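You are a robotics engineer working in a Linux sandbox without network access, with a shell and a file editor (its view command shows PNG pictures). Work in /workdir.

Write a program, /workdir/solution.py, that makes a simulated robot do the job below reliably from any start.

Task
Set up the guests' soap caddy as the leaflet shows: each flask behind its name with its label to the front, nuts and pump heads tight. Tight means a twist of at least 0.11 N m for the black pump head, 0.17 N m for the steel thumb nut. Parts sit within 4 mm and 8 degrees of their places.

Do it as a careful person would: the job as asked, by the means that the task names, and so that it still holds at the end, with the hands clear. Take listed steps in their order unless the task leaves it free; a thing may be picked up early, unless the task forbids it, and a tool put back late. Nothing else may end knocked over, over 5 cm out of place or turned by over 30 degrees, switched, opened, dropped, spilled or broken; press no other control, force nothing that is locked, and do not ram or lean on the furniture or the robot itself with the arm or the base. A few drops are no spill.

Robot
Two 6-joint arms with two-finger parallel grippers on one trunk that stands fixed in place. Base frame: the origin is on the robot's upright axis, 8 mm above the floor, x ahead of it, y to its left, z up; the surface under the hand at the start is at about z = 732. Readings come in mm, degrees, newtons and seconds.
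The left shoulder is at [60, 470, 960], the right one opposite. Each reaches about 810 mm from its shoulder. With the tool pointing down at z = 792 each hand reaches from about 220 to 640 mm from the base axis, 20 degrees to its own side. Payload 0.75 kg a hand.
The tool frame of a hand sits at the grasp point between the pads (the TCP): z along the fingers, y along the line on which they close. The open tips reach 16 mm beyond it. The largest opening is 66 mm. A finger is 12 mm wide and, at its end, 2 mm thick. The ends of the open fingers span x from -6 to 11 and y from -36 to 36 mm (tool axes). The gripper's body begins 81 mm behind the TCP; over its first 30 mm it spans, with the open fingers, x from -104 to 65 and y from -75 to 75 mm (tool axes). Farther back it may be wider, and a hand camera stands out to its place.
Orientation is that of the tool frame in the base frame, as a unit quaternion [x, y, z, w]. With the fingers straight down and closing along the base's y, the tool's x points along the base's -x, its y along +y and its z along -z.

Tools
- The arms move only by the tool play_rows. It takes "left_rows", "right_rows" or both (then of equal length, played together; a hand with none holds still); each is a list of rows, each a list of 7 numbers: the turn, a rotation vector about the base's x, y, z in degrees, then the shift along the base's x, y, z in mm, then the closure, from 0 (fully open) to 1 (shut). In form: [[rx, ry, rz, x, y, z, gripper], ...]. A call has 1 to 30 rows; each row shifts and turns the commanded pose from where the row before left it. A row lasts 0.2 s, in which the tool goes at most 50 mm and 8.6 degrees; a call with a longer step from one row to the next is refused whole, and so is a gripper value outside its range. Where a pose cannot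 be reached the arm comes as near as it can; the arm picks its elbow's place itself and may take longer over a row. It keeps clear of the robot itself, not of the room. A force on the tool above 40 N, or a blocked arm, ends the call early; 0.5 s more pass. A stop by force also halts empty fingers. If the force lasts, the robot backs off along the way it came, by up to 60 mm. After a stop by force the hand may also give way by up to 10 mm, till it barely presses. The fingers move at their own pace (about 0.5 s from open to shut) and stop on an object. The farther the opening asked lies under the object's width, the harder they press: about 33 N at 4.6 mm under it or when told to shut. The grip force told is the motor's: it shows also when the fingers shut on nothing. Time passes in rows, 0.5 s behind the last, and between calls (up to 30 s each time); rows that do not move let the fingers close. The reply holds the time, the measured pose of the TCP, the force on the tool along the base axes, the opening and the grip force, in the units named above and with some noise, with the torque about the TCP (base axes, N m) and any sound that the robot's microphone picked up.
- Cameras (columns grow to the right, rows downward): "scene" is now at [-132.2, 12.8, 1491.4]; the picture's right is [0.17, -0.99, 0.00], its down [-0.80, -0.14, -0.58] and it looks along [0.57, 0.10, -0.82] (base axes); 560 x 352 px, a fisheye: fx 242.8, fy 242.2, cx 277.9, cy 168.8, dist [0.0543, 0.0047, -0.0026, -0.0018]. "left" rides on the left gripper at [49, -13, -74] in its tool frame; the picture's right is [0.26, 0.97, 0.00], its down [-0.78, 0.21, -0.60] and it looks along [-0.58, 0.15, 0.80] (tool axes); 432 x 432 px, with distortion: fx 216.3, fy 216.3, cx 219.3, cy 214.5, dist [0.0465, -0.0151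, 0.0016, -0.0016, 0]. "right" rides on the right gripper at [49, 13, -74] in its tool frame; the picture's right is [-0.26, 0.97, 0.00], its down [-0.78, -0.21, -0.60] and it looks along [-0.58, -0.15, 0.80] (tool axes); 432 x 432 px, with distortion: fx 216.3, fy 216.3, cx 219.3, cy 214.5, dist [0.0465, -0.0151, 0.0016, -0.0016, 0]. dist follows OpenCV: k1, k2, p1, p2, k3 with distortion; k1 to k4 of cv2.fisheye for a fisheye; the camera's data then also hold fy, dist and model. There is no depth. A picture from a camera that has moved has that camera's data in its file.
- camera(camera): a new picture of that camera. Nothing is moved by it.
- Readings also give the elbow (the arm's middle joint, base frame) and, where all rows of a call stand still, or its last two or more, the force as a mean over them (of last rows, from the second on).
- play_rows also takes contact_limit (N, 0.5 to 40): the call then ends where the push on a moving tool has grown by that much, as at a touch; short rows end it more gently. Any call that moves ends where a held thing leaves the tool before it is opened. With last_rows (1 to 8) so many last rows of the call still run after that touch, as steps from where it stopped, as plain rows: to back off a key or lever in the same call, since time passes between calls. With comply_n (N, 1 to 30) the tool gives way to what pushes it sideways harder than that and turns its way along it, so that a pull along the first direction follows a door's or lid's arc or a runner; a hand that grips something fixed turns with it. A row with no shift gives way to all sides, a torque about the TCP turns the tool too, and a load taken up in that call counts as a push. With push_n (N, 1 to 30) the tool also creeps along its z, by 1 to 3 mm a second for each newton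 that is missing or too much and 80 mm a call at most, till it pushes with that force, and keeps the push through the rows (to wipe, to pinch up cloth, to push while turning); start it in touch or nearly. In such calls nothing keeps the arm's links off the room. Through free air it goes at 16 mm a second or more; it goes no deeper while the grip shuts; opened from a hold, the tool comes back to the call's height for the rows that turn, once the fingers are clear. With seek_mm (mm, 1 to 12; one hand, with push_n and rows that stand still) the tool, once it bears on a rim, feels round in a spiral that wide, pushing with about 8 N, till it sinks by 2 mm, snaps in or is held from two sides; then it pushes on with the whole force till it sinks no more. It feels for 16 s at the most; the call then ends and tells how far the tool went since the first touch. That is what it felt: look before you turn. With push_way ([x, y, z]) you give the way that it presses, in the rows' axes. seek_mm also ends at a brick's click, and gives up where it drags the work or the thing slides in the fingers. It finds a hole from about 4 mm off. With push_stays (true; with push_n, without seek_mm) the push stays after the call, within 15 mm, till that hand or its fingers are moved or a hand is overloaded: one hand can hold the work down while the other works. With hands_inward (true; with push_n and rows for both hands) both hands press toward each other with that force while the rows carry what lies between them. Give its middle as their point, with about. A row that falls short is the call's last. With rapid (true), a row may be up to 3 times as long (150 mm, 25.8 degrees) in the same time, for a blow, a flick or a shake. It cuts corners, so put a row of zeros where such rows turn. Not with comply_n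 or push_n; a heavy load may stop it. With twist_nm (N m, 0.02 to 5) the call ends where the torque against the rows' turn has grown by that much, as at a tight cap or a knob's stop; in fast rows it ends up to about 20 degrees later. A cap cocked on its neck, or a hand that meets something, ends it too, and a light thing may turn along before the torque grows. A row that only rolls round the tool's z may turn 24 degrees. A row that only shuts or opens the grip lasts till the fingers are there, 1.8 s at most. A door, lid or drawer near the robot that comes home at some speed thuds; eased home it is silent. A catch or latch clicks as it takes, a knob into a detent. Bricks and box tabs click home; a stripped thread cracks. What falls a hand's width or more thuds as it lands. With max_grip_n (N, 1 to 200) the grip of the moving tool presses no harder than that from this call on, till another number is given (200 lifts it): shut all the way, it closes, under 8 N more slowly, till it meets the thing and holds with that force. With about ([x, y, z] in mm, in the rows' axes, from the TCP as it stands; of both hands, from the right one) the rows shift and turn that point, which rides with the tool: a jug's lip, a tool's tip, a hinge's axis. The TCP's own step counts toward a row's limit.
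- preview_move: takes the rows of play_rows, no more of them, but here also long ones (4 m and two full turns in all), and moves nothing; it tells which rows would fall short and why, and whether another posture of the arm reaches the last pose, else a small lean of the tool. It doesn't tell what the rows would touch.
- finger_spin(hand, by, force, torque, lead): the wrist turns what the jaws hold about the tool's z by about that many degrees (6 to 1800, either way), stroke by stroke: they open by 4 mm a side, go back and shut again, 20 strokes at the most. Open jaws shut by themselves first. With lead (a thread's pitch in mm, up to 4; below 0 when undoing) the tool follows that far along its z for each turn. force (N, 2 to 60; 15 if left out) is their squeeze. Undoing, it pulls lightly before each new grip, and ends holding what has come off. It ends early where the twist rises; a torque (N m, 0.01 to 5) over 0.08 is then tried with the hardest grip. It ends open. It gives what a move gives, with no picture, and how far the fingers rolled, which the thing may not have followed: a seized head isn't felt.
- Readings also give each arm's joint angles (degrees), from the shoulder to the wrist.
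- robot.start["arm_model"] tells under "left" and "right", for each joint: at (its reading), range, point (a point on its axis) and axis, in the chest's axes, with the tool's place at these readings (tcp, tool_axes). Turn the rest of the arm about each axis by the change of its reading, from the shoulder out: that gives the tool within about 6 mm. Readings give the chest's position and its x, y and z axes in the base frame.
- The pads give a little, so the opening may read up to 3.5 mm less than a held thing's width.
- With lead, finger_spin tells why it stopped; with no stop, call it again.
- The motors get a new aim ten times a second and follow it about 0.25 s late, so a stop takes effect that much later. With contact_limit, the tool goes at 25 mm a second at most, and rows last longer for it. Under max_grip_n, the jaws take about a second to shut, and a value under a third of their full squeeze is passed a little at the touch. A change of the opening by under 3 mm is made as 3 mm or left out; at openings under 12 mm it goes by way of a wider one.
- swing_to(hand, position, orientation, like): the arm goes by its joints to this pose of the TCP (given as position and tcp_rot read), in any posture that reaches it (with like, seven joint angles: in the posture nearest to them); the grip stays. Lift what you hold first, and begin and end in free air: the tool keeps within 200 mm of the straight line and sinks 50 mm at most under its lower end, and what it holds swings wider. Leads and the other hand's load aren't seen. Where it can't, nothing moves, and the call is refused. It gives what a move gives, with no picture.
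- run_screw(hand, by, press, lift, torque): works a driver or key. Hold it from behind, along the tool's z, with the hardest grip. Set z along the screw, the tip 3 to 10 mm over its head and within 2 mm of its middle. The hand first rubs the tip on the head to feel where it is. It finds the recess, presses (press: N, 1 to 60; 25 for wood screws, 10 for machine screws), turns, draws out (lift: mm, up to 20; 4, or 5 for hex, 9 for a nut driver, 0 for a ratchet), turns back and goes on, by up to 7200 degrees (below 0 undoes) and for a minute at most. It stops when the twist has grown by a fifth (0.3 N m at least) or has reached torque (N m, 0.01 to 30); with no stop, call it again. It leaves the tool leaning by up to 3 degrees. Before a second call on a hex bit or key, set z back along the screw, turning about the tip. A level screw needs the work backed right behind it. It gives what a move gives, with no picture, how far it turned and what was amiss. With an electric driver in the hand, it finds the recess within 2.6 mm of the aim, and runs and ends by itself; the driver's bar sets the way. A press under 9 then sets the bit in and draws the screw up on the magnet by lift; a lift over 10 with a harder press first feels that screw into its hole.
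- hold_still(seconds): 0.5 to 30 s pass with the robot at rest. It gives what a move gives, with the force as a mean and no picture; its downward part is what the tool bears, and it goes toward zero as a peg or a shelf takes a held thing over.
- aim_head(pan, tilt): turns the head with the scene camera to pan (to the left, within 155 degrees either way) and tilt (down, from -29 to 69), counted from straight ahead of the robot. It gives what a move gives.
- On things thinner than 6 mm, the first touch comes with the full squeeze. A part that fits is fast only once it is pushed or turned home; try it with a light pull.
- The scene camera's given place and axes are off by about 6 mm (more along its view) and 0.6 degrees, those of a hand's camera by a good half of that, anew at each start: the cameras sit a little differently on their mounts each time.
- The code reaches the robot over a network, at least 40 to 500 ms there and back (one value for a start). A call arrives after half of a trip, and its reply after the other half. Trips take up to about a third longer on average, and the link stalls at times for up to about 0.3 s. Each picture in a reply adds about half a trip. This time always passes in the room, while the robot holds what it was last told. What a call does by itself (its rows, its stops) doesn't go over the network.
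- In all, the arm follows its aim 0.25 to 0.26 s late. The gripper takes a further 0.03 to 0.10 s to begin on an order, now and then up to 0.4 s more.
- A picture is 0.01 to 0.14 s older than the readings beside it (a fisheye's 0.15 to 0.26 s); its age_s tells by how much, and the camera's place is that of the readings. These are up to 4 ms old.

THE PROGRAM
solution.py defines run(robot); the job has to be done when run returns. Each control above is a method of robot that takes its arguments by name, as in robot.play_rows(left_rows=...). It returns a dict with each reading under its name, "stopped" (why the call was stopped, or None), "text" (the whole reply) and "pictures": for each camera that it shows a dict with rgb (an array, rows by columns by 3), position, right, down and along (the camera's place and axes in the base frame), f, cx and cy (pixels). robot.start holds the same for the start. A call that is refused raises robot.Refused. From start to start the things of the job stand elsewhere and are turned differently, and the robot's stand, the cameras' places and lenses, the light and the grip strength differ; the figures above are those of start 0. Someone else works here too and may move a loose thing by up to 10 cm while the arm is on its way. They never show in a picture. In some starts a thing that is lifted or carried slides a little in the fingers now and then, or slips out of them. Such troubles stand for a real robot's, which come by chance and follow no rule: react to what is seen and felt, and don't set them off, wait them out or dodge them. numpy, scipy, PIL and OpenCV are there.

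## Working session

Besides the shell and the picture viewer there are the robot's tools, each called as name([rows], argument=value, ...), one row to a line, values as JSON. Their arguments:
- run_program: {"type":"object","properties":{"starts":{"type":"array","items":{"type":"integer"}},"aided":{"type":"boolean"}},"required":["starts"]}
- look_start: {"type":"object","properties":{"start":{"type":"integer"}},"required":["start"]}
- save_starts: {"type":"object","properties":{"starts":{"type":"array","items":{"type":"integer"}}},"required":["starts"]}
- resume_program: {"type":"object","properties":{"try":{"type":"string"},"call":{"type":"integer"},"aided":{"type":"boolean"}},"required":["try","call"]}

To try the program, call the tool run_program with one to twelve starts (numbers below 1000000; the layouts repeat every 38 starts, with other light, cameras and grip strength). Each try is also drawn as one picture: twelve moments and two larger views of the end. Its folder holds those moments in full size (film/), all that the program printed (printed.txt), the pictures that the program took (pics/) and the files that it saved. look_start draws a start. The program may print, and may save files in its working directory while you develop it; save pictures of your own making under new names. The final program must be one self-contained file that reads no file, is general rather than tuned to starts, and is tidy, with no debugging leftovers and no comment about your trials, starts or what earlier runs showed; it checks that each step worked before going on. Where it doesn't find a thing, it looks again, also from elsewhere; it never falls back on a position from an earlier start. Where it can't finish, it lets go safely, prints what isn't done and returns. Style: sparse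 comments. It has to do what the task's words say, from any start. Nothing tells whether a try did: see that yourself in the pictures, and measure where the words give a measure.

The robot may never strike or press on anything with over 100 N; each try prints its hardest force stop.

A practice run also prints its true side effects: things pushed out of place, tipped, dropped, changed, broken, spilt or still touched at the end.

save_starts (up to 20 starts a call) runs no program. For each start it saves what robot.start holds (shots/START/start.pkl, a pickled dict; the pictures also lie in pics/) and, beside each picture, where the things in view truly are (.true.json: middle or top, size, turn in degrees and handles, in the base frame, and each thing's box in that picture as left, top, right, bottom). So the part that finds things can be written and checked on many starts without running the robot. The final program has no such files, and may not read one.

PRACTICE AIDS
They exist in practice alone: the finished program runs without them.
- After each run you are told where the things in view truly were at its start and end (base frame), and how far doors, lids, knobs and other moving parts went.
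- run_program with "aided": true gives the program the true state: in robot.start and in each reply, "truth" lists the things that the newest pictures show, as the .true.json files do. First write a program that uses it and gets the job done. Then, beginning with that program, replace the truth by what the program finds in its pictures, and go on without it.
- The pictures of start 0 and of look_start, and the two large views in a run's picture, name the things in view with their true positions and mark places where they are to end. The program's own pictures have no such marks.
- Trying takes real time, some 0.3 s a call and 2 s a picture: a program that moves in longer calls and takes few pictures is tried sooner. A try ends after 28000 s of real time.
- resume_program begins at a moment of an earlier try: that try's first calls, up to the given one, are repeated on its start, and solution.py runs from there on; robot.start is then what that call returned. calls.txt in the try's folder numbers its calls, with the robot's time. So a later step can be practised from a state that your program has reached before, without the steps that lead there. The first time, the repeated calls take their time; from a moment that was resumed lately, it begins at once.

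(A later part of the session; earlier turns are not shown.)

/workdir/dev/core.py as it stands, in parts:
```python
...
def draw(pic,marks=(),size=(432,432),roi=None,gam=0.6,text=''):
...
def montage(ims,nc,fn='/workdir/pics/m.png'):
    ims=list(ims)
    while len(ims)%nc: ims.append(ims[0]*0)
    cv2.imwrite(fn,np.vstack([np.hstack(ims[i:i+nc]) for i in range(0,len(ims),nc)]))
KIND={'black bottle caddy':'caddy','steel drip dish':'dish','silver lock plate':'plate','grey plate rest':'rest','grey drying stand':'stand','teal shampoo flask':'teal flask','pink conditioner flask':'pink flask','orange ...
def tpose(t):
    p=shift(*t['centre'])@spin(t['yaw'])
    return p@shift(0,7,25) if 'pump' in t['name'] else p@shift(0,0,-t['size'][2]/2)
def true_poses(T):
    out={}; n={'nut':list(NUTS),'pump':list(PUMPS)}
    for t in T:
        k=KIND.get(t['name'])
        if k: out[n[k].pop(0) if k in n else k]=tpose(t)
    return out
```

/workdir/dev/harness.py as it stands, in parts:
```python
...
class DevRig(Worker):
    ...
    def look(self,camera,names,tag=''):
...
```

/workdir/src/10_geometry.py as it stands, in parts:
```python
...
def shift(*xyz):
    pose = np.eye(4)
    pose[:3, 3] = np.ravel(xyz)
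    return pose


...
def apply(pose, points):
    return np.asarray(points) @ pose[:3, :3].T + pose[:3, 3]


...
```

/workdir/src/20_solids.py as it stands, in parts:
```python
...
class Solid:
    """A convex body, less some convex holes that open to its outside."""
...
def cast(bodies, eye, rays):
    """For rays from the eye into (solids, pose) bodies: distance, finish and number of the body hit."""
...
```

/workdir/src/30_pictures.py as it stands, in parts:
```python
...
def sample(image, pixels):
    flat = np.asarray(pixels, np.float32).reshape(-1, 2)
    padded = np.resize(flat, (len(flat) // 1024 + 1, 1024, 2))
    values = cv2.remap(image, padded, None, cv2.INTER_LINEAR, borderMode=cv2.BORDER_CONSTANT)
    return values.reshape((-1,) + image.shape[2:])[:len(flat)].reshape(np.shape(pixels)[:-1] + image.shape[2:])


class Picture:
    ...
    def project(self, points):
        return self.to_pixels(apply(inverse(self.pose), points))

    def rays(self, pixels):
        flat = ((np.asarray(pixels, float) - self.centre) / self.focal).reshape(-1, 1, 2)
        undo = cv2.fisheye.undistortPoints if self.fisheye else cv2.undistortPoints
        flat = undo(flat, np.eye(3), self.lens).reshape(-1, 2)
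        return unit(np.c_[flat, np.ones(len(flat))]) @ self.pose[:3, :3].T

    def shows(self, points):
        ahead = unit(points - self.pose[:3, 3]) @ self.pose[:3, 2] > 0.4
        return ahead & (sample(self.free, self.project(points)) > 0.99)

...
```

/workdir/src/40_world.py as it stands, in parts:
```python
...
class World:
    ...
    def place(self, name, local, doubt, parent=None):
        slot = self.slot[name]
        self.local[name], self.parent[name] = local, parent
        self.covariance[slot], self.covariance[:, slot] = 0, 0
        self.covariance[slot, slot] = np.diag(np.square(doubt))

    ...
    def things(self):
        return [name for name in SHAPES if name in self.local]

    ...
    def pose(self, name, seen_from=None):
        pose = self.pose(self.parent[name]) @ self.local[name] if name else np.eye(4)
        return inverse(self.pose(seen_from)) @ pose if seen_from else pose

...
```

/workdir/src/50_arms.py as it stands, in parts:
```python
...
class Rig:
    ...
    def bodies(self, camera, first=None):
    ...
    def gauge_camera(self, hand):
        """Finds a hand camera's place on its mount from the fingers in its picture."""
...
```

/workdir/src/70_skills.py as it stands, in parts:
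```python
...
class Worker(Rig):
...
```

run_program(starts=[394,395,397,399,406,407,408,411,412,413,415,417], aided=true)

```text
start 394: the program ran to its end; ended at 49 s after 28 calls; force stops 0; side effects: none; picture: runs/032_start394/film.png
truly, at the start (base frame, mm): black bottle caddy middle [460.0, 52.0, 812.0], turned -90.0 degrees; steel drip dish middle [347.0, 418.0, 746.0], turned -82.0 degrees; teal shampoo flask middle [453.0, 357.0, 810.0], turned -128.0 degrees; pink conditioner flask middle [481.0, 457.0, 810.0], turned 37.0 degrees; orange shower gel flask middle [536.0, 279.0, 810.0], turned -69.0 degrees; silver lock plate middle [306.0, 151.0, 756.0], turned -78.0 degrees; steel thumb nut middle [355.0, -88.0, 746.0], turned -80.0 degrees; steel thumb nut middle [384.0, -241.0, 746.0], turned -113.0 degrees; black pump head middle [577.0, -166.0, 828.0], turned -102.0 degrees; black pump head middle [564.0, -227.0, 828.0], turned -102.0 degrees; black pump head middle [550.0, -287.0, 828.0], turned -102.0 degrees; grey plate rest middle [306.0, 151.0, 746.0], turned -78.0 degrees; grey drying stand middle [571.0, -228.0, 796.0], turned -102.0 degrees
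truly, at the end (base frame, mm): black bottle caddy middle [460.0, 52.0, 812.0], turned -90.0 degrees; steel drip dish middle [347.0, 418.0, 746.0], turned -82.0 degrees; teal shampoo flask middle [453.0, 357.0, 810.0], turned -128.0 degrees; pink conditioner flask middle [481.0, 457.0, 810.0], turned 37.0 degrees; orange shower gel flask middle [536.0, 279.0, 810.0], turned -69.0 degrees; silver lock plate middle [306.0, 151.0, 756.0], turned -78.0 degrees; steel thumb nut middle [355.0, -88.0, 746.0], turned -80.0 degrees; steel thumb nut middle [384.0, -241.0, 746.0], turned -113.0 degrees; black pump head middle [577.0, -166.0, 828.0], turned -102.0 degrees; black pump head middle [564.0, -227.0, 828.0], turned -102.0 degrees; black pump head middle [550.0, -287.0, 828.0], turned -102.0 degrees; grey plate rest middle [306.0, 151.0, 746.0], turned -78.0 degrees

start 395: the program ran to its end; ended at 49 s after 28 calls; force stops 0; side effects: none; picture: runs/032_start395/film.png
truly, at the start (base frame, mm): black bottle caddy middle [496.0, 20.0, 821.0], turned -70.0 degrees; steel drip dish middle [466.0, 383.0, 755.0], turned 168.0 degrees; teal shampoo flask middle [615.0, 292.0, 819.0], turned -101.0 degrees; pink conditioner flask middle [537.0, 494.0, 819.0], turned -164.0 degrees; orange shower gel flask middle [427.0, 250.0, 819.0], turned -64.0 degrees; silver lock plate middle [342.0, -21.0, 765.0], turned -81.0 degrees; steel thumb nut middle [462.0, -168.0, 756.0], turned 24.0 degrees; steel thumb nut middle [482.0, -215.0, 756.0], turned -12.0 degrees; black pump head middle [568.0, -254.0, 837.0], turned -47.0 degrees; black pump head middle [610.0, -299.0, 837.0], turned -47.0 degrees; black pump head middle [643.0, -356.0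, 772.0], turned -172.0 degrees; grey plate rest middle [342.0, -21.0, 755.0], turned -81.0 degrees; grey drying stand middle [615.0, -294.0, 805.0], turned -47.0 degrees
truly, at the end (base frame, mm): black bottle caddy middle [496.0, 20.0, 821.0], turned -70.0 degrees; steel drip dish middle [466.0, 383.0, 755.0], turned 168.0 degrees; teal shampoo flask middle [615.0, 292.0, 819.0], turned -101.0 degrees; pink conditioner flask middle [537.0, 494.0, 819.0], turned -164.0 degrees; orange shower gel flask middle [427.0, 250.0, 819.0], turned -64.0 degrees; silver lock plate middle [342.0, -21.0, 765.0], turned -81.0 degrees; black pump head middle [568.0, -254.0, 837.0], turned -47.0 degrees; black pump head middle [610.0, -299.0, 837.0], turned -47.0 degrees; black pump head middle [643.0, -356.0, 772.0], turned -172.0 degrees

start 397: the program ran to its end; ended at 52 s after 28 calls; force stops 0; side effects: none; picture: runs/032_start397/film.png
truly, at the start (base frame, mm): black bottle caddy middle [370.0, -61.0, 823.0], turned -84.0 degrees; steel drip dish middle [293.0, 333.0, 757.0], turned 66.0 degrees; teal shampoo flask middle [396.0, 265.0, 821.0], turned -105.0 degrees; pink conditioner flask middle [454.0, 357.0, 821.0], turned 134.0 degrees; orange shower gel flask middle [476.0, 154.0, 821.0], turned -72.0 degrees; silver lock plate middle [224.0, -126.0, 767.0], turned -92.0 degrees; steel thumb nut middle [407.0, -250.0, 758.0], turned 24.0 degrees; black pump head middle [503.0, -247.0, 839.0], turned -94.0 degrees; black pump head middle [498.0, -309.0, 839.0], turned -94.0 degrees; black pump head middle [465.0, -376.0, 776.0], turned 114.0 degrees; grey drying stand middle [505.0, -309.0, 807.0], turned -94.0 degrees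; grey plate rest middle [224.0, -126.0, 757.0], turned -92.0 degrees; soap caddy leaflet middle [639.0, 240.0, 883.0], turned -98.0 degrees
truly, at the end (base frame, mm): black bottle caddy middle [370.0, -61.0, 823.0], turned -84.0 degrees; steel drip dish middle [293.0, 333.0, 757.0], turned 66.0 degrees; teal shampoo flask middle [396.0, 265.0, 821.0], turned -105.0 degrees; pink conditioner flask middle [454.0, 357.0, 821.0], turned 134.0 degrees; orange shower gel flask middle [476.0, 154.0, 821.0], turned -72.0 degrees; silver lock plate middle [224.0, -126.0, 767.0], turned -92.0 degrees; steel thumb nut middle [407.0, -250.0, 758.0], turned 24.0 degrees; steel thumb nut middle [205.0, -338.0, 758.0], turned -87.0 degrees; black pump head middle [503.0, -247.0, 839.0], turned -94.0 degrees; black pump head middle [498.0, -309.0, 839.0], turned -94.0 degrees; black pump head middle [465.0, -376.0, 776.0], turned 114.0 degrees; grey drying stand middle [505.0, -309.0, 807.0], turned -94.0 degrees; grey plate rest middle [224.0, -126.0, 757.0], turned -92.0 degrees

start 399: the program ran to its end; ended at 53 s after 28 calls; force stops 0; side effects: none; picture: runs/032_start399/film.png
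truly, at the start (base frame, mm): black bottle caddy middle [486.0, -56.0, 809.0], turned -108.0 degrees; steel drip dish middle [386.0, 318.0, 743.0], turned 47.0 degrees; teal shampoo flask middle [500.0, 287.0, 807.0], turned -143.0 degrees; pink conditioner flask middle [621.0, 280.0, 807.0], turned -104.0 degrees; orange shower gel flask middle [618.0, 118.0, 807.0], turned 41.0 degrees; silver lock plate middle [322.0, -14.0, 753.0], turned -101.0 degrees; steel thumb nut middle [338.0, -211.0, 744.0], turned -129.0 degrees; steel thumb nut middle [301.0, -349.0, 744.0], turned -67.0 degrees; black pump head middle [423.0, -268.0, 825.0], turned -102.0 degrees; black pump head middle [410.0, -329.0, 825.0], turned -102.0 degrees; black pump head middle [397.0, -389.0, 825.0], turned -102.0 degrees; grey drying stand middle [417.0, -330.0, 793.0], turned -102.0 degrees; grey plate rest middle [322.0, -14.0, 743.0], turned -101.0 degrees
truly, at the end (base frame, mm): black bottle caddy middle [486.0, -56.0, 809.0], turned -108.0 degrees; steel drip dish middle [386.0, 318.0, 743.0], turned 47.0 degrees; teal shampoo flask middle [500.0, 287.0, 807.0], turned -143.0 degrees; pink conditioner flask middle [621.0, 280.0, 807.0], turned -104.0 degrees; orange shower gel flask middle [618.0, 118.0, 807.0], turned 41.0 degrees; silver lock plate middle [322.0, -14.0, 753.0], turned -101.0 degrees; steel thumb nut middle [338.0, -211.0, 744.0], turned -129.0 degrees; steel thumb nut middle [301.0, -349.0, 744.0], turned -67.0 degrees; black pump head middle [423.0, -268.0, 825.0], turned -102.0 degrees; black pump head middle [410.0, -329.0, 825.0], turned -102.0 degrees; black pump head middle [397.0, -389.0, 825.0], turned -102.0 degrees; grey drying stand middle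 [417.0, -330.0, 793.0], turned -102.0 degrees

start 406: the program ran to its end; ended at 50 s after 28 calls; force stops 0; side effects: none; picture: runs/032_start406/film.png
truly, at the start (base frame, mm): black bottle caddy middle [447.0, -48.0, 809.0], turned -117.0 degrees; steel drip dish middle [343.0, 190.0, 743.0], turned -86.0 degrees; teal shampoo flask middle [620.0, 247.0, 807.0], turned 165.0 degrees; pink conditioner flask middle [513.0, 310.0, 807.0], turned 67.0 degrees; orange shower gel flask middle [445.0, 227.0, 807.0], turned 100.0 degrees; silver lock plate middle [283.0, -35.0, 753.0], turned -83.0 degrees; steel thumb nut middle [240.0, -234.0, 744.0], turned -85.0 degrees; steel thumb nut middle [318.0, -329.0, 744.0], turned -78.0 degrees; black pump head middle [523.0, -340.0, 825.0], turned -135.0 degrees; black pump head middle [479.0, -384.0, 825.0], turned -135.0 degrees; black pump head middle [436.0, -428.0, 825.0], turned -135.0 degrees; grey plate rest middle [283.0, -35.0, 743.0], turned -83.0 degrees; grey drying stand middle [484.0, -389.0, 793.0], turned -135.0 degrees
truly, at the end (base frame, mm): black bottle caddy middle [447.0, -48.0, 809.0], turned -117.0 degrees; steel drip dish middle [343.0, 190.0, 743.0], turned -86.0 degrees; teal shampoo flask middle [620.0, 247.0, 807.0], turned 165.0 degrees; pink conditioner flask middle [513.0, 310.0, 807.0], turned 67.0 degrees; orange shower gel flask middle [445.0, 227.0, 807.0], turned 100.0 degrees; silver lock plate middle [283.0, -35.0, 753.0], turned -83.0 degrees; steel thumb nut middle [240.0, -234.0, 744.0], turned -85.0 degrees; steel thumb nut middle [318.0, -329.0, 744.0], turned -78.0 degrees; black pump head middle [523.0, -340.0, 825.0], turned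 -135.0 degrees; black pump head middle [479.0, -384.0, 825.0], turned -135.0 degrees; black pump head middle [436.0, -428.0, 825.0], turned -135.0 degrees; grey drying stand middle [484.0, -389.0, 793.0], turned -135.0 degrees

start 407: the program ran to its end; ended at 55 s after 28 calls; force stops 0; side effects: none; picture: runs/032_start407/film.png
truly, at the start (base frame, mm): black bottle caddy middle [545.0, -71.0, 821.0], turned -115.0 degrees; steel drip dish middle [410.0, 388.0, 755.0], turned 106.0 degrees; teal shampoo flask middle [525.0, 347.0, 819.0], turned 173.0 degrees; pink conditioner flask middle [668.0, 323.0, 819.0], turned -104.0 degrees; orange shower gel flask middle [445.0, 182.0, 819.0], turned -112.0 degrees; silver lock plate middle [382.0, 23.0, 765.0], turned -79.0 degrees; steel thumb nut middle [365.0, -166.0, 756.0], turned -69.0 degrees; steel thumb nut middle [329.0, -299.0, 756.0], turned 150.0 degrees; black pump head middle [505.0, -267.0, 837.0], turned -112.0 degrees; black pump head middle [482.0, -324.0, 837.0], turned -112.0 degrees; black pump head middle [459.0, -382.0, 837.0], turned -112.0 degrees; grey plate rest middle [382.0, 23.0, 755.0], turned -79.0 degrees; grey drying stand middle [489.0, -327.0, 805.0], turned -112.0 degrees
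truly, at the end (base frame, mm): black bottle caddy middle [545.0, -71.0, 821.0], turned -115.0 degrees; steel drip dish middle [410.0, 388.0, 755.0], turned 106.0 degrees; teal shampoo flask middle [525.0, 347.0, 819.0], turned 173.0 degrees; pink conditioner flask middle [668.0, 323.0, 819.0], turned -104.0 degrees; orange shower gel flask middle [445.0, 182.0, 819.0], turned -112.0 degrees; silver lock plate middle [382.0, 23.0, 765.0], turned -79.0 degrees; steel thumb nut middle [365.0, -166.0, 756.0], turned -69.0 degrees; steel thumb nut middle [329.0, -299.0, 756.0], turned 150.0 degrees; black pump head middle [505.0, -267.0, 837.0], turned -112.0 degrees; black pump head middle [482.0, -324.0, 837.0], turned -112.0 degrees; black pump head middle [459.0, -382.0, 837.0], turned -112.0 degrees; grey drying stand middle [489.0, -327.0, 805.0], turned -112.0 degrees

start 408: the program ran to its end; ended at 50 s after 28 calls; force stops 0; side effects: none; picture: runs/032_start408/film.png
truly, at the start (base frame, mm): black bottle caddy middle [461.0, 61.0, 807.0], turned -106.0 degrees; steel drip dish middle [233.0, 282.0, 741.0], turned -111.0 degrees; teal shampoo flask middle [387.0, 365.0, 805.0], turned -104.0 degrees; pink conditioner flask middle [298.0, 434.0, 805.0], turned 27.0 degrees; orange shower gel flask middle [357.0, 243.0, 805.0], turned -112.0 degrees; silver lock plate middle [287.0, 26.0, 751.0], turned -69.0 degrees; steel thumb nut middle [395.0, -160.0, 742.0], turned -160.0 degrees; steel thumb nut middle [335.0, -250.0, 742.0], turned -55.0 degrees; black pump head middle [514.0, -171.0, 823.0], turned -79.0 degrees; black pump head middle [527.0, -232.0, 823.0], turned -79.0 degrees; black pump head middle [539.0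, -292.0, 823.0], turned -79.0 degrees; grey plate rest middle [287.0, 26.0, 741.0], turned -69.0 degrees; grey drying stand middle [534.0, -230.0, 791.0], turned -79.0 degrees
truly, at the end (base frame, mm): black bottle caddy middle [461.0, 61.0, 807.0], turned -106.0 degrees; steel drip dish middle [233.0, 282.0, 741.0], turned -111.0 degrees; teal shampoo flask middle [387.0, 365.0, 805.0], turned -104.0 degrees; pink conditioner flask middle [298.0, 434.0, 805.0], turned 27.0 degrees; orange shower gel flask middle [357.0, 243.0, 805.0], turned -112.0 degrees; silver lock plate middle [287.0, 26.0, 751.0], turned -69.0 degrees; steel thumb nut middle [395.0, -160.0, 742.0], turned -160.0 degrees; steel thumb nut middle [335.0, -250.0, 742.0], turned -55.0 degrees; black pump head middle [514.0, -171.0, 823.0], turned -79.0 degrees; black pump head middle [527.0, -232.0, 823.0], turned -79.0 degrees; black pump head middle [539.0, -292.0, 823.0], turned -79.0 degrees; soap caddy leaflet middle [552.0, 456.0, 866.0], turned -79.0 degrees; grey drying stand middle [534.0, -230.0, 791.0], turned -79.0 degrees

start 411: the program ran to its end; ended at 54 s after 28 calls; force stops 0; side effects: none; picture: runs/032_start411/film.png
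truly, at the start (base frame, mm): black bottle caddy middle [405.0, 79.0, 818.0], turned -100.0 degrees; steel drip dish middle [546.0, 174.0, 752.0], turned 100.0 degrees; teal shampoo flask middle [361.0, 287.0, 816.0], turned -124.0 degrees; pink conditioner flask middle [564.0, 343.0, 816.0], turned 67.0 degrees; orange shower gel flask middle [465.0, 326.0, 816.0], turned -98.0 degrees; silver lock plate middle [253.0, 46.0, 762.0], turned -77.0 degrees; steel thumb nut middle [306.0, -158.0, 752.0], turned -87.0 degrees; steel thumb nut middle [382.0, -128.0, 752.0], turned -129.0 degrees; black pump head middle [506.0, -143.0, 834.0], turned -116.0 degrees; black pump head middle [479.0, -199.0, 834.0], turned -116.0 degrees; black pump head middle [453.0, -255.0, 834.0], turned -116.0 degrees; grey drying stand middle [486.0, -202.0, 802.0], turned -116.0 degrees; grey plate rest middle [253.0, 46.0, 752.0], turned -77.0 degrees; soap caddy leaflet middle [717.0, 325.0, 877.0], turned -93.0 degrees
truly, at the end (base frame, mm): black bottle caddy middle [405.0, 79.0, 818.0], turned -100.0 degrees; steel drip dish middle [546.0, 174.0, 752.0], turned 100.0 degrees; teal shampoo flask middle [361.0, 287.0, 816.0], turned -124.0 degrees; pink conditioner flask middle [564.0, 343.0, 816.0], turned 67.0 degrees; orange shower gel flask middle [465.0, 326.0, 816.0], turned -98.0 degrees; silver lock plate middle [253.0, 46.0, 762.0], turned -77.0 degrees; steel thumb nut middle [306.0, -158.0, 752.0], turned -87.0 degrees; steel thumb nut middle [382.0, -128.0, 752.0], turned -129.0 degrees; black pump head middle [506.0, -143.0, 834.0], turned -116.0 degrees; black pump head middle [479.0, -199.0, 834.0], turned -116.0 degrees; black pump head middle [453.0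, -255.0, 834.0], turned -116.0 degrees; grey drying stand middle [486.0, -202.0, 802.0], turned -116.0 degrees

start 412: the program ran to its end; ended at 52 s after 28 calls; force stops 0; side effects: none; picture: runs/032_start412/film.png
truly, at the start (base frame, mm): black bottle caddy middle [416.0, 41.0, 803.0], turned -99.0 degrees; steel drip dish middle [259.0, 345.0, 737.0], turned -127.0 degrees; teal shampoo flask middle [318.0, 212.0, 801.0], turned 147.0 degrees; pink conditioner flask middle [470.0, 405.0, 801.0], turned -17.0 degrees; orange shower gel flask middle [534.0, 231.0, 801.0], turned -46.0 degrees; silver lock plate middle [244.0, 31.0, 747.0], turned -69.0 degrees; steel thumb nut middle [377.0, -166.0, 738.0], turned 29.0 degrees; steel thumb nut middle [262.0, -237.0, 738.0], turned -79.0 degrees; black pump head middle [536.0, -168.0, 819.0], turned -86.0 degrees; black pump head middle [540.0, -230.0, 819.0], turned -86.0 degrees; black pump head middle [529.0, -316.0, 743.0], turned -88.0 degrees; grey plate rest middle [244.0, 31.0, 737.0], turned -69.0 degrees; grey drying stand middle [547.0, -230.0, 787.0], turned -86.0 degrees
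truly, at the end (base frame, mm): black bottle caddy middle [416.0, 41.0, 803.0], turned -99.0 degrees; steel drip dish middle [259.0, 345.0, 737.0], turned -127.0 degrees; teal shampoo flask middle [318.0, 212.0, 801.0], turned 147.0 degrees; pink conditioner flask middle [470.0, 405.0, 801.0], turned -17.0 degrees; orange shower gel flask middle [534.0, 231.0, 801.0], turned -46.0 degrees; silver lock plate middle [244.0, 31.0, 747.0], turned -69.0 degrees; steel thumb nut middle [377.0, -166.0, 738.0], turned 29.0 degrees; steel thumb nut middle [262.0, -237.0, 738.0], turned -79.0 degrees; black pump head middle [536.0, -168.0, 819.0], turned -86.0 degrees; black pump head middle [540.0, -230.0, 819.0], turned -86.0 degrees; black pump head middle [529.0, -316.0, 743.0], turned -88.0 degrees

start 413: the program ran to its end; ended at 48 s after 28 calls; force stops 0; side effects: none; picture: runs/032_start413/film.png
truly, at the start (base frame, mm): black bottle caddy middle [342.0, -9.0, 811.0], turned -91.0 degrees; steel drip dish middle [469.0, 21.0, 745.0], turned -114.0 degrees; teal shampoo flask middle [306.0, 337.0, 809.0], turned 30.0 degrees; pink conditioner flask middle [369.0, 459.0, 809.0], turned -35.0 degrees; orange shower gel flask middle [378.0, 179.0, 809.0], turned -104.0 degrees; silver lock plate middle [197.0, -15.0, 755.0], turned -75.0 degrees; steel thumb nut middle [385.0, -185.0, 746.0], turned 129.0 degrees; steel thumb nut middle [305.0, -299.0, 746.0], turned -11.0 degrees; black pump head middle [373.0, -273.0, 827.0], turned -82.0 degrees; black pump head middle [382.0, -335.0, 827.0], turned -82.0 degrees; black pump head middle [391.0, -396.0, 827.0], turned -82.0 degrees; grey drying stand middle [389.0, -334.0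, 795.0], turned -82.0 degrees; grey plate rest middle [197.0, -15.0, 745.0], turned -75.0 degrees
truly, at the end (base frame, mm): black bottle caddy middle [342.0, -9.0, 811.0], turned -91.0 degrees; steel drip dish middle [469.0, 21.0, 745.0], turned -114.0 degrees; teal shampoo flask middle [306.0, 337.0, 809.0], turned 30.0 degrees; pink conditioner flask middle [369.0, 459.0, 809.0], turned -35.0 degrees; orange shower gel flask middle [378.0, 179.0, 809.0], turned -104.0 degrees; silver lock plate middle [197.0, -15.0, 755.0], turned -75.0 degrees; steel thumb nut middle [385.0, -185.0, 746.0], turned 129.0 degrees; steel thumb nut middle [305.0, -299.0, 746.0], turned -11.0 degrees; black pump head middle [373.0, -273.0, 827.0], turned -82.0 degrees; black pump head middle [382.0, -335.0, 827.0], turned -82.0 degrees; black pump head middle [391.0, -396.0, 827.0], turned -82.0 degrees; grey drying stand middle [389.0, -334.0, 795.0], turned -82.0 degrees; soap caddy leaflet middle [581.0, 362.0, 870.0], turned -97.0 degrees

start 415: the program ran to its end; ended at 57 s after 28 calls; force stops 0; side effects: none; picture: runs/032_start415/film.png
truly, at the start (base frame, mm): black bottle caddy middle [496.0, 18.0, 818.0], turned -107.0 degrees; steel drip dish middle [377.0, 308.0, 752.0], turned -160.0 degrees; teal shampoo flask middle [644.0, 301.0, 816.0], turned -104.0 degrees; pink conditioner flask middle [463.0, 415.0, 816.0], turned 131.0 degrees; orange shower gel flask middle [598.0, 213.0, 816.0], turned -76.0 degrees; silver lock plate middle [362.0, 15.0, 762.0], turned -93.0 degrees; steel thumb nut middle [305.0, -190.0, 752.0], turned -8.0 degrees; steel thumb nut middle [277.0, -227.0, 752.0], turned -93.0 degrees; black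 pump head middle [387.0, -236.0, 834.0], turned -123.0 degrees; black pump head middle [331.0, -277.0, 771.0], turned 73.0 degrees; black pump head middle [320.0, -340.0, 834.0], turned -123.0 degrees; grey drying stand middle [360.0, -292.0, 802.0], turned -123.0 degrees; grey plate rest middle [362.0, 15.0, 752.0], turned -93.0 degrees
truly, at the end (base frame, mm): black bottle caddy middle [496.0, 18.0, 818.0], turned -107.0 degrees; steel drip dish middle [377.0, 308.0, 752.0], turned -160.0 degrees; teal shampoo flask middle [644.0, 301.0, 816.0], turned -104.0 degrees; pink conditioner flask middle [463.0, 415.0, 816.0], turned 131.0 degrees; orange shower gel flask middle [598.0, 213.0, 816.0], turned -76.0 degrees; silver lock plate middle [362.0, 15.0, 762.0], turned -93.0 degrees; steel thumb nut middle [305.0, -190.0, 752.0], turned -8.0 degrees; steel thumb nut middle [277.0, -227.0, 752.0], turned -93.0 degrees; black pump head middle [387.0, -236.0, 834.0], turned -123.0 degrees; black pump head middle [331.0, -277.0, 771.0], turned 73.0 degrees; black pump head middle [320.0, -340.0, 834.0], turned -123.0 degrees; grey drying stand middle [360.0, -292.0, 802.0], turned -123.0 degrees

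start 417: the program ran to its end; ended at 55 s after 28 calls; force stops 0; side effects: none; picture: runs/032_start417/film.png
truly, at the start (base frame, mm): black bottle caddy middle [475.0, -91.0, 804.0], turned -116.0 degrees; steel drip dish middle [378.0, 264.0, 738.0], turned -157.0 degrees; teal shampoo flask middle [587.0, 213.0, 802.0], turned -109.0 degrees; pink conditioner flask middle [546.0, 352.0, 802.0], turned -66.0 degrees; orange shower gel flask middle [632.0, 78.0, 802.0], turned 91.0 degrees; silver lock plate middle [288.0, -57.0, 748.0], turned -94.0 degrees; steel thumb nut middle [334.0, -254.0, 739.0], turned -86.0 degrees; steel thumb nut middle [362.0, -327.0, 739.0], turned -111.0 degrees; black pump head middle [514.0, -296.0, 820.0], turned -95.0 degrees; black pump head middle [479.0, -371.0, 754.0], turned -178.0 degrees; black pump head middle [504.0, -420.0, 820.0], turned -95.0 degrees; grey drying stand middle [516.0, -359.0, 788.0], turned -95.0 degrees; grey plate rest middle [288.0, -57.0, 738.0], turned -94.0 degrees
truly, at the end (base frame, mm): black bottle caddy middle [475.0, -91.0, 804.0], turned -116.0 degrees; steel drip dish middle [378.0, 264.0, 738.0], turned -157.0 degrees; teal shampoo flask middle [587.0, 213.0, 802.0], turned -109.0 degrees; pink conditioner flask middle [546.0, 352.0, 802.0], turned -66.0 degrees; orange shower gel flask middle [632.0, 78.0, 802.0], turned 91.0 degrees; silver lock plate middle [288.0, -57.0, 748.0], turned -94.0 degrees; steel thumb nut middle [334.0, -254.0, 739.0], turned -86.0 degrees; steel thumb nut middle [362.0, -327.0, 739.0], turned -111.0 degrees; black pump head middle [514.0, -296.0, 820.0], turned -95.0 degrees; black pump head middle [479.0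, -371.0, 754.0], turned -178.0 degrees; black pump head middle [504.0, -420.0, 820.0], turned -95.0 degrees; grey drying stand middle [516.0, -359.0, 788.0], turned -95.0 degrees
```

```bash
cd /workdir; cat > dev/sv.py <<'E'
from core import *
DIRS={int(d.split('start')[-1]):d for d in sorted(glob.glob('/workdir/runs/03[12]_*'))}
def load(s):
    L=pickle.load(open(DIRS[s]+'/survey.pkl','rb')); T={}
    for e in L:
        for t in e[-1].get('truth') or []: T[(t['name'],tuple(t['centre']))]=t
    return L[0][1],L[1:],list(T.values())
if __name__=='__main__':
    ims=[]
    for s in eval(sys.argv[1]):
        st,L,T=load(s)
        for i in eval(sys.argv[2]):
            tag,c,r=L[i]; ims.append(draw(Picture(c,r['pictures'][c]),size=(int(sys.argv[3]),)*2,text=f'{s} {c} {tag}'))
    montage(ims,int(sys.argv[4]))
E
python3 dev/sv.py "[413]" "range(1,13)" 380 4; python3 - <<'E'
import sys; sys.path.insert(0,'/workdir/dev')
from sv import *
for s in DIRS:
    st,L,T=load(s)
    print(s,[(t['name'][:14],t['centre'],t['yaw'],t['size']) for t in T if t['name'] not in KIND and abs(t['centre'][1])<750])
E
```

```text
380 [('soap caddy lea', [745.0, 367.0, 864.0], -100.0, [420.0, 193.0, 265.0])]
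381 [('soap caddy lea', [675.0, 52.0, 867.0], -112.0, [420.0, 193.0, 265.0]), ('notebook', [696.0, -454.0, 741.0], -11.0, [155.0, 210.0, 13.0])]
382 [('soap caddy lea', [673.0, 478.0, 872.0], -82.0, [420.0, 193.0, 265.0])]
383 [('soap caddy lea', [642.0, 302.0, 870.0], -84.0, [420.0, 193.0, 265.0])]
384 [('notebook', [740.0, -324.0, 756.0], -7.0, [155.0, 210.0, 13.0]), ('soap caddy lea', [694.0, 186.0, 882.0], -101.0, [420.0, 193.0, 265.0]), ('mug', [744.0, -574.0, 797.0], -131.0, [116.0, 78.0, 95.0])]
385 [('soap caddy lea', [759.0, 136.0, 868.0], -106.0, [420.0, 193.0, 265.0]), ('notebook', [669.0, -436.0, 741.0], -18.0, [155.0, 210.0, 13.0]), ('mug', [629.0, -683.0, 782.0], -142.0, [116.0, 78.0, 95.0])]
386 [('soap caddy lea', [750.0, 306.0, 881.0], -98.0, [420.0, 193.0, 265.0]), ('notebook', [739.0, -389.0, 755.0], -12.0, [155.0, 210.0, 13.0]), ('mug', [724.0, -638.0, 796.0], -136.0, [116.0, 78.0, 95.0])]
387 [('soap caddy lea', [733.0, 432.0, 864.0], -84.0, [420.0, 193.0, 265.0])]
388 [('soap caddy lea', [776.0, 96.0, 872.0], -91.0, [420.0, 193.0, 265.0]), ('notebook', [721.0, -425.0, 746.0], -15.0, [155.0, 210.0, 13.0])]
389 [('soap caddy lea', [739.0, 64.0, 874.0], -100.0, [420.0, 193.0, 265.0]), ('notebook', [713.0, -447.0, 748.0], -13.0, [155.0, 210.0, 13.0])]
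390 [('soap caddy lea', [736.0, 256.0, 875.0], -95.0, [420.0, 193.0, 265.0]), ('mug', [718.0, -564.0, 790.0], -135.0, [116.0, 78.0, 95.0]), ('notebook', [731.0, -315.0, 749.0], -11.0, [155.0, 210.0, 13.0])]
391 [('soap caddy lea', [641.0, 391.0, 876.0], -85.0, [420.0, 193.0, 265.0]), ('mug', [806.0, -475.0, 791.0], -125.0, [116.0, 78.0, 95.0])]
394 [('soap caddy lea', [690.0, 220.0, 871.0], -88.0, [420.0, 193.0, 265.0]), ('mug', [778.0, -534.0, 786.0], -131.0, [116.0, 78.0, 95.0])]
395 [('soap caddy lea', [762.0, 340.0, 880.0], -83.0, [420.0, 193.0, 265.0])]
397 [('soap caddy lea', [639.0, 240.0, 883.0], -98.0, [420.0, 193.0, 265.0]), ('notebook', [703.0, -400.0, 756.0], -9.0, [155.0, 210.0, 13.0]), ('mug', [702.0, -650.0, 797.0], -133.0, [116.0, 78.0, 95.0])]
399 [('notebook', [707.0, -448.0, 743.0], -20.0, [155.0, 210.0, 13.0]), ('mug', [656.0, -693.0, 784.0], -144.0, [116.0, 78.0, 95.0])]
406 [('notebook', [690.0, -452.0, 742.0], -19.0, [155.0, 210.0, 13.0]), ('mug', [641.0, -697.0, 783.0], -143.0, [116.0, 78.0, 95.0])]
407 [('soap caddy lea', [831.0, 276.0, 881.0], -107.0, [420.0, 193.0, 265.0]), ('notebook', [773.0, -422.0, 755.0], -16.0, [155.0, 210.0, 13.0])]
408 [('soap caddy lea', [552.0, 456.0, 866.0], -79.0, [420.0, 193.0, 265.0])]
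411 [('soap caddy lea', [717.0, 325.0, 877.0], -93.0, [420.0, 193.0, 265.0]), ('mug', [717.0, -525.0, 792.0], -133.0, [116.0, 78.0, 95.0]), ('notebook', [721.0, -275.0, 751.0], -9.0, [155.0, 210.0, 13.0])]
412 [('soap caddy lea', [672.0, 398.0, 863.0], -78.0, [420.0, 193.0, 265.0])]
413 [('soap caddy lea', [581.0, 362.0, 870.0], -97.0, [420.0, 193.0, 265.0]), ('notebook', [706.0, -345.0, 744.0], -7.0, [155.0, 210.0, 13.0]), ('mug', [713.0, -596.0, 785.0], -131.0, [116.0, 78.0, 95.0])]
415 [('soap caddy lea', [787.0, 199.0, 877.0], -97.0, [420.0, 193.0, 265.0]), ('notebook', [775.0, -347.0, 751.0], -12.0, [155.0, 210.0, 13.0])]
417 [('notebook', [736.0, -427.0, 737.0], -14.0, [155.0, 210.0, 13.0])]
```

View /workdir/pics/m.png

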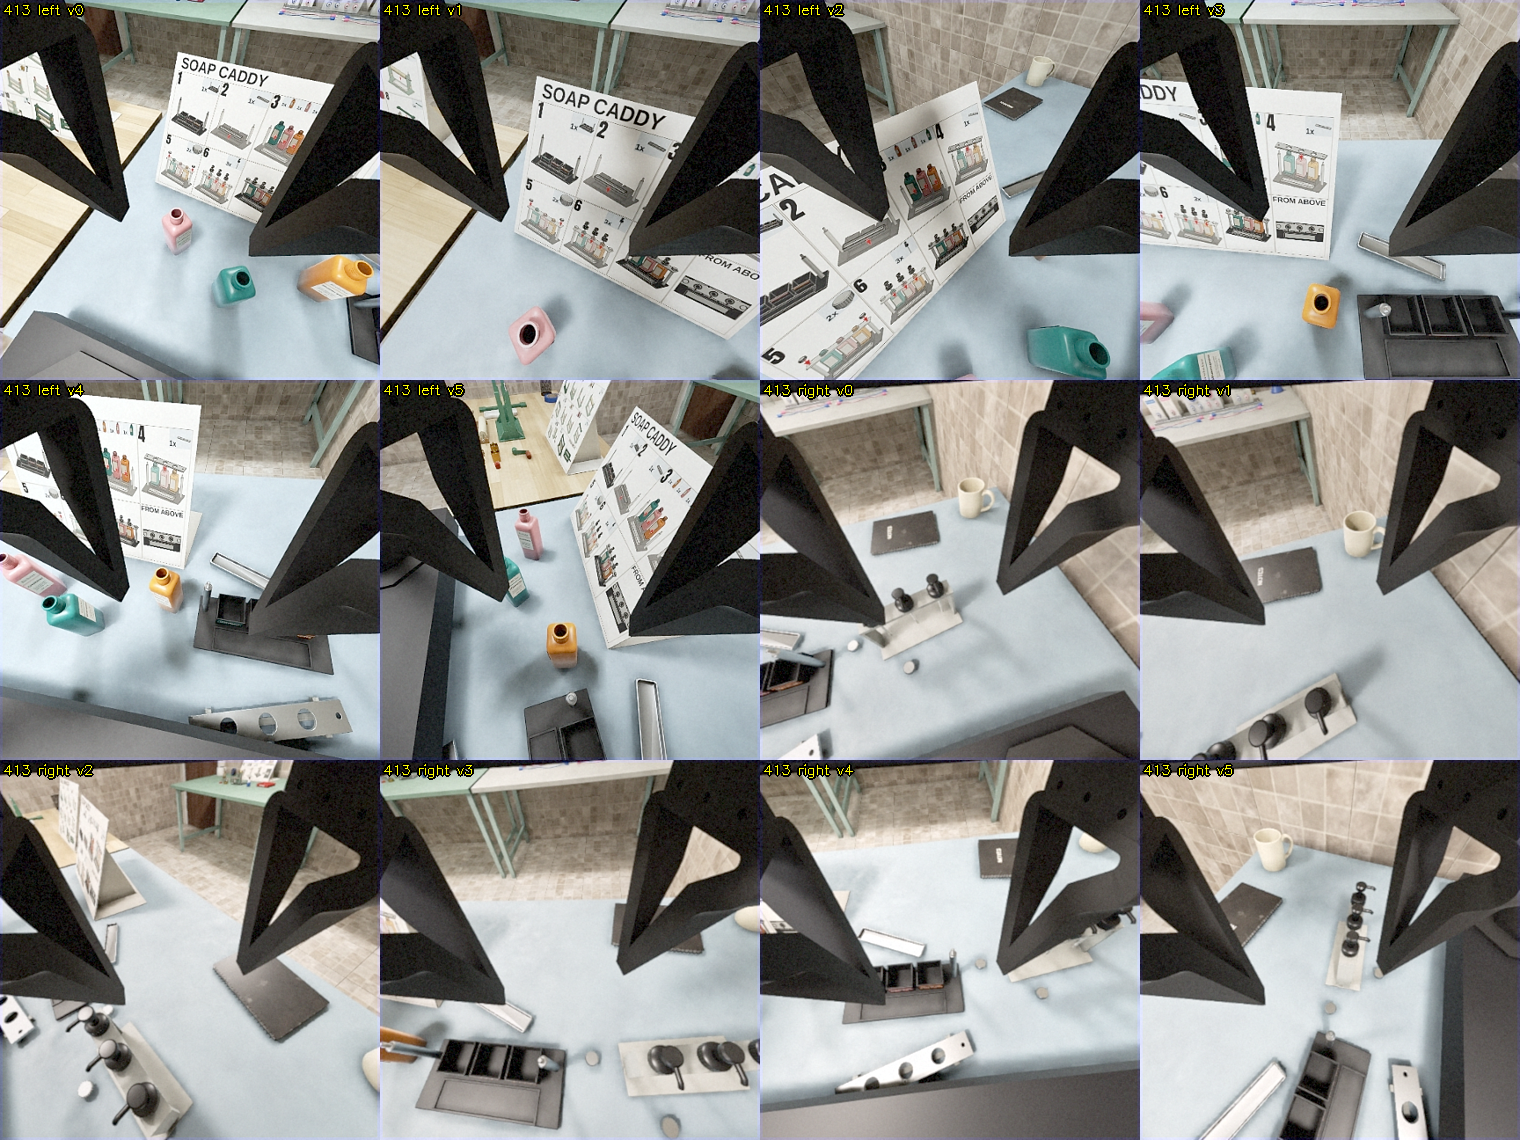

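```bash
cd /workdir; cat > dev/sv2.py <<'E'
from sv import *
class Fake:
    def __init__(s,st): s.start=st; s.next=None
    def camera(s,camera): return s.next
def calibrated(s):
    st,L,T=load(s); f=Fake(st); rig=Worker(f); w=rig.world
    P=true_poses([t for t in T if not t['tilt']]); z=P['caddy'][2,3]; w.place('table',shift(0,0,z),(.01,.01,.01,.01,.01,.3))
    for k,p in P.items(): w.place(k,shift(0,0,-z)@p,(.05,.05,.4,.4,.4,.1),'table')
    pics=[]
    for rnd in(0,1):
      for tag,c,r in (L if rnd else [L[i] for i in(0,1,7,5,11,4,10)]):
        f.next=r
        if tag=='v0' and not rnd: rig.gauge_camera(c); continue
        p,M=rig.look(c,[k for k in('caddy','stand','plate','dish',*FLASKS) if k in P])
        p.bodies=rig.bodies(c)
        if rnd: pics.append(p)
    return w,pics,T
if __name__=='__main__':
    for s in eval(sys.argv[1]):
        w,pics,T=calibrated(s)
        pickle.dump([p.pose for p in pics],open(DIRS[s]+'/poses.pkl','wb'))
        out={}
        for p in pics:
            g=np.stack(np.mgrid[2:p.free.shape[1]:2,2:p.free.shape[0]:2],-1); d,fin,own=cast(p.bodies,p.pose[:3,3],p.rays(g.reshape(-1,2)))
            fin=np.where((own>=0)&(own<len(w.things())),fin,-1).reshape(g.shape[:2]); t=sample(p.tone,g); fr=sample(p.free,g)
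            for i,n in enumerate(FINISHES):
                m=cv2.erode(((fin==i)&(fr>.5)).astype(np.uint8),np.ones((3,3)))>0
                out.setdefault((p.fisheye,n),[]).append(t[m])
        pickle.dump({k:np.concatenate(v) for k,v in out.items()},open(DIRS[s]+'/tones.pkl','wb'))
        print(s,[p.white.round().astype(int).tolist() for p in pics[:7]],flush=True)
E
(timeout 550 python3 dev/sv2.py "list(DIRS)[:12]" > dev/o1.txt 2>&1 &) ; time timeout 550 python3 dev/sv2.py "list(DIRS)[12:]"; sleep 5; tail -3 dev/o1.txt
```

```text
394 [[164, 174, 170], [182, 204, 207], [191, 213, 217], [193, 214, 217], [150, 171, 172], [142, 162, 163], [158, 179, 180]]
395 [[152, 177, 178], [180, 188, 184], [177, 182, 178], [166, 175, 170], [167, 176, 171], [170, 178, 173], [157, 166, 161]]
397 [[176, 182, 181], [184, 192, 189], [186, 193, 190], [188, 195, 192], [164, 174, 171], [155, 165, 162], [151, 160, 156]]
399 [[197, 215, 219], [229, 230, 223], [234, 235, 228], [224, 224, 217], [223, 225, 219], [217, 219, 213], [217, 219, 212]]
406 [[181, 192, 188], [203, 213, 212], [183, 192, 192], [178, 187, 186], [171, 180, 180], [186, 196, 196], [187, 197, 196]]
407 [[150, 171, 176], [195, 224, 238], [188, 217, 229], [182, 210, 222], [195, 226, 239], [169, 198, 209], [193, 223, 235]]
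408 [[129, 148, 151], [180, 192, 191], [175, 187, 186], [156, 171, 170], [139, 153, 151], [143, 157, 155], [132, 145, 143]]
411 [[187, 205, 212], [160, 184, 198], [179, 207, 223], [191, 212, 226], [165, 191, 204], [183, 207, 220], [179, 206, 220]]
412 [[173, 181, 183], [185, 202, 210], [171, 186, 193], [137, 154, 161], [135, 152, 159], [141, 159, 166], [143, 161, 167]]
413 [[195, 210, 210], [178, 199, 208], [168, 183, 192], [139, 161, 171], [166, 184, 193], [190, 210, 220], [146, 166, 174]]
415 [[148, 173, 178], [158, 172, 178], [169, 184, 189], [161, 175, 180], [167, 183, 188], [132, 148, 153], [152, 167, 172]]
417 [[194, 213, 217], [178, 195, 203], [191, 206, 214], [200, 215, 224], [183, 199, 207], [180, 195, 203], [171, 186, 194]]
389 [[178, 179, 174], [147, 162, 167], [158, 172, 178], [155, 169, 175], [152, 167, 173], [139, 154, 160], [156, 171, 177]]
390 [[157, 170, 172], [147, 156, 154], [166, 174, 173], [158, 168, 166], [163, 171, 168], [152, 162, 160], [154, 163, 160]]
391 [[135, 149, 153], [167, 180, 186], [146, 157, 162], [129, 142, 148], [122, 135, 140], [124, 138, 143], [128, 142, 146]]
real	0m33.419s
user	0m32.493s
sys	0m0.466s
```

```bash
cd /workdir; python3 - <<'E'
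import sys; sys.path.insert(0,'/workdir/dev')
from sv import *
np.set_printoptions(precision=2)
A=[pickle.load(open(DIRS[s]+'/tones.pkl','rb')) for s in DIRS]
for k in A[0]:
    v=np.concatenate([a[k] for a in A])
    if len(v)>50: print(k,len(v),*np.percentile(v,[2,15,50,85,98],axis=0).T)
ims=[]
for s,idx in((413,(0,1,5,6)),(408,(0,2,9,11)),(381,(0,5,11,12))):
    st,L,T=load(s); P=pickle.load(open(DIRS[s]+'/poses.pkl','rb'))
    lf=[tpose(t) for t in T if t['name']=='soap caddy leaflet'][0]
    for i in idx:
        tag,c,r=L[i]; p=Picture(c,r['pictures'][c]); p.pose=P[i]
        S=Solid(np.r_[box(210,96.5,(0,)),box(210,1,(265,))])
        pts=np.concatenate([apply(lf,np.linspace(a,b,30)) for a,b in S.ends]+[np.linspace(a,b,90) for a,b in PLATFORM[0].ends]); pts=pts[p.shows(pts)]
        ims.append(draw(p,[(p.project(pts),np.zeros(len(pts)))],size=(400,400),text=f'{s} {c} {tag}'))
montage(ims,4)
E
```

```text
(True, 'black') 3311 [0.   0.01 0.15 0.27 0.45] [-0.15 -0.12 -0.08 -0.01  0.01] [-0.03 -0.02 -0.01  0.    0.01]
(True, 'steel') 681 [0.67 0.86 1.1  1.3  1.49] [-0.16 -0.15 -0.11 -0.08 -0.02] [-0.03 -0.03 -0.02 -0.01 -0.  ]
(True, 'silver') 814 [0.65 0.81 1.11 1.41 1.63] [-0.21 -0.17 -0.12 -0.07 -0.01] [-0.03 -0.03 -0.02 -0.01  0.  ]
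(True, 'grey') 2788 [0.46 0.7  0.88 0.99 1.1 ] [-0.22 -0.21 -0.17 -0.13 -0.11] [-0.01 -0.01 -0.    0.01  0.01]
(True, 'label') 101 [0.53 0.65 0.82 1.01 1.08] [-0.29 -0.25 -0.18 -0.12 -0.08] [-0.03 -0.02 -0.01  0.    0.01]
(True, 'teal') 754 [0.13 0.17 0.24 0.45 0.69] [0.16 0.25 0.33 0.4  0.45] [0.12 0.17 0.24 0.28 0.32]
(True, 'pink') 774 [0.23 0.34 0.54 0.87 1.13] [-0.58 -0.51 -0.42 -0.31 -0.22] [-0.26 -0.23 -0.19 -0.15 -0.1 ]
(True, 'orange') 763 [0.21 0.3  0.46 0.7  0.89] [-1.13 -1.03 -0.91 -0.67 -0.49] [-0.18 -0.13 -0.09 -0.05  0.04]
(False, 'table') 274 [0.05 0.28 0.58 0.86 0.99] [-0.19 -0.16 -0.13 -0.08  0.07] [-0.01 -0.01  0.    0.01  0.02]
(False, 'black') 207155 [0.   0.02 0.15 0.36 0.56] [-0.21 -0.14 -0.1  -0.02  0.01] [-0.06 -0.02 -0.01  0.    0.02]
(False, 'steel') 49279 [0.27 0.53 0.98 1.24 1.45] [-0.19 -0.16 -0.11 -0.06 -0.02] [-0.03 -0.02 -0.01 -0.    0.01]
(False, 'silver') 67592 [0.43 0.53 0.93 1.5  1.8 ] [-0.24 -0.2  -0.15 -0.09 -0.03] [-0.04 -0.03 -0.01  0.    0.01]
(False, 'post') 6158 [0.03 0.1  0.33 0.55 0.69] [-0.06 -0.01  0.03  0.05  0.07] [-0.01  0.    0.01  0.02  0.03]
(False, 'grey') 111757 [0.28 0.63 0.95 1.17 1.35] [-0.23 -0.21 -0.18 -0.14 -0.11] [-0.02 -0.01 -0.    0.01  0.02]
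(False, 'label') 5390 [0.46 0.6  0.83 1.02 1.14] [-0.34 -0.25 -0.17 -0.11 -0.06] [-0.04 -0.02 -0.    0.01  0.02]
(False, 'teal') 33002 [0.14 0.21 0.36 0.61 0.92] [0.11 0.2  0.34 0.44 0.5 ] [0.07 0.14 0.25 0.32 0.36]
(False, 'pink') 31045 [0.3  0.4  0.67 0.96 1.17] [-0.61 -0.51 -0.39 -0.25 -0.12] [-0.26 -0.22 -0.17 -0.12 -0.06]
(False, 'orange') 33320 [0.23 0.35 0.54 0.77 1.  ] [-1.2  -1.08 -0.91 -0.56 -0.28] [-0.18 -0.13 -0.09 -0.03  0.05]
```

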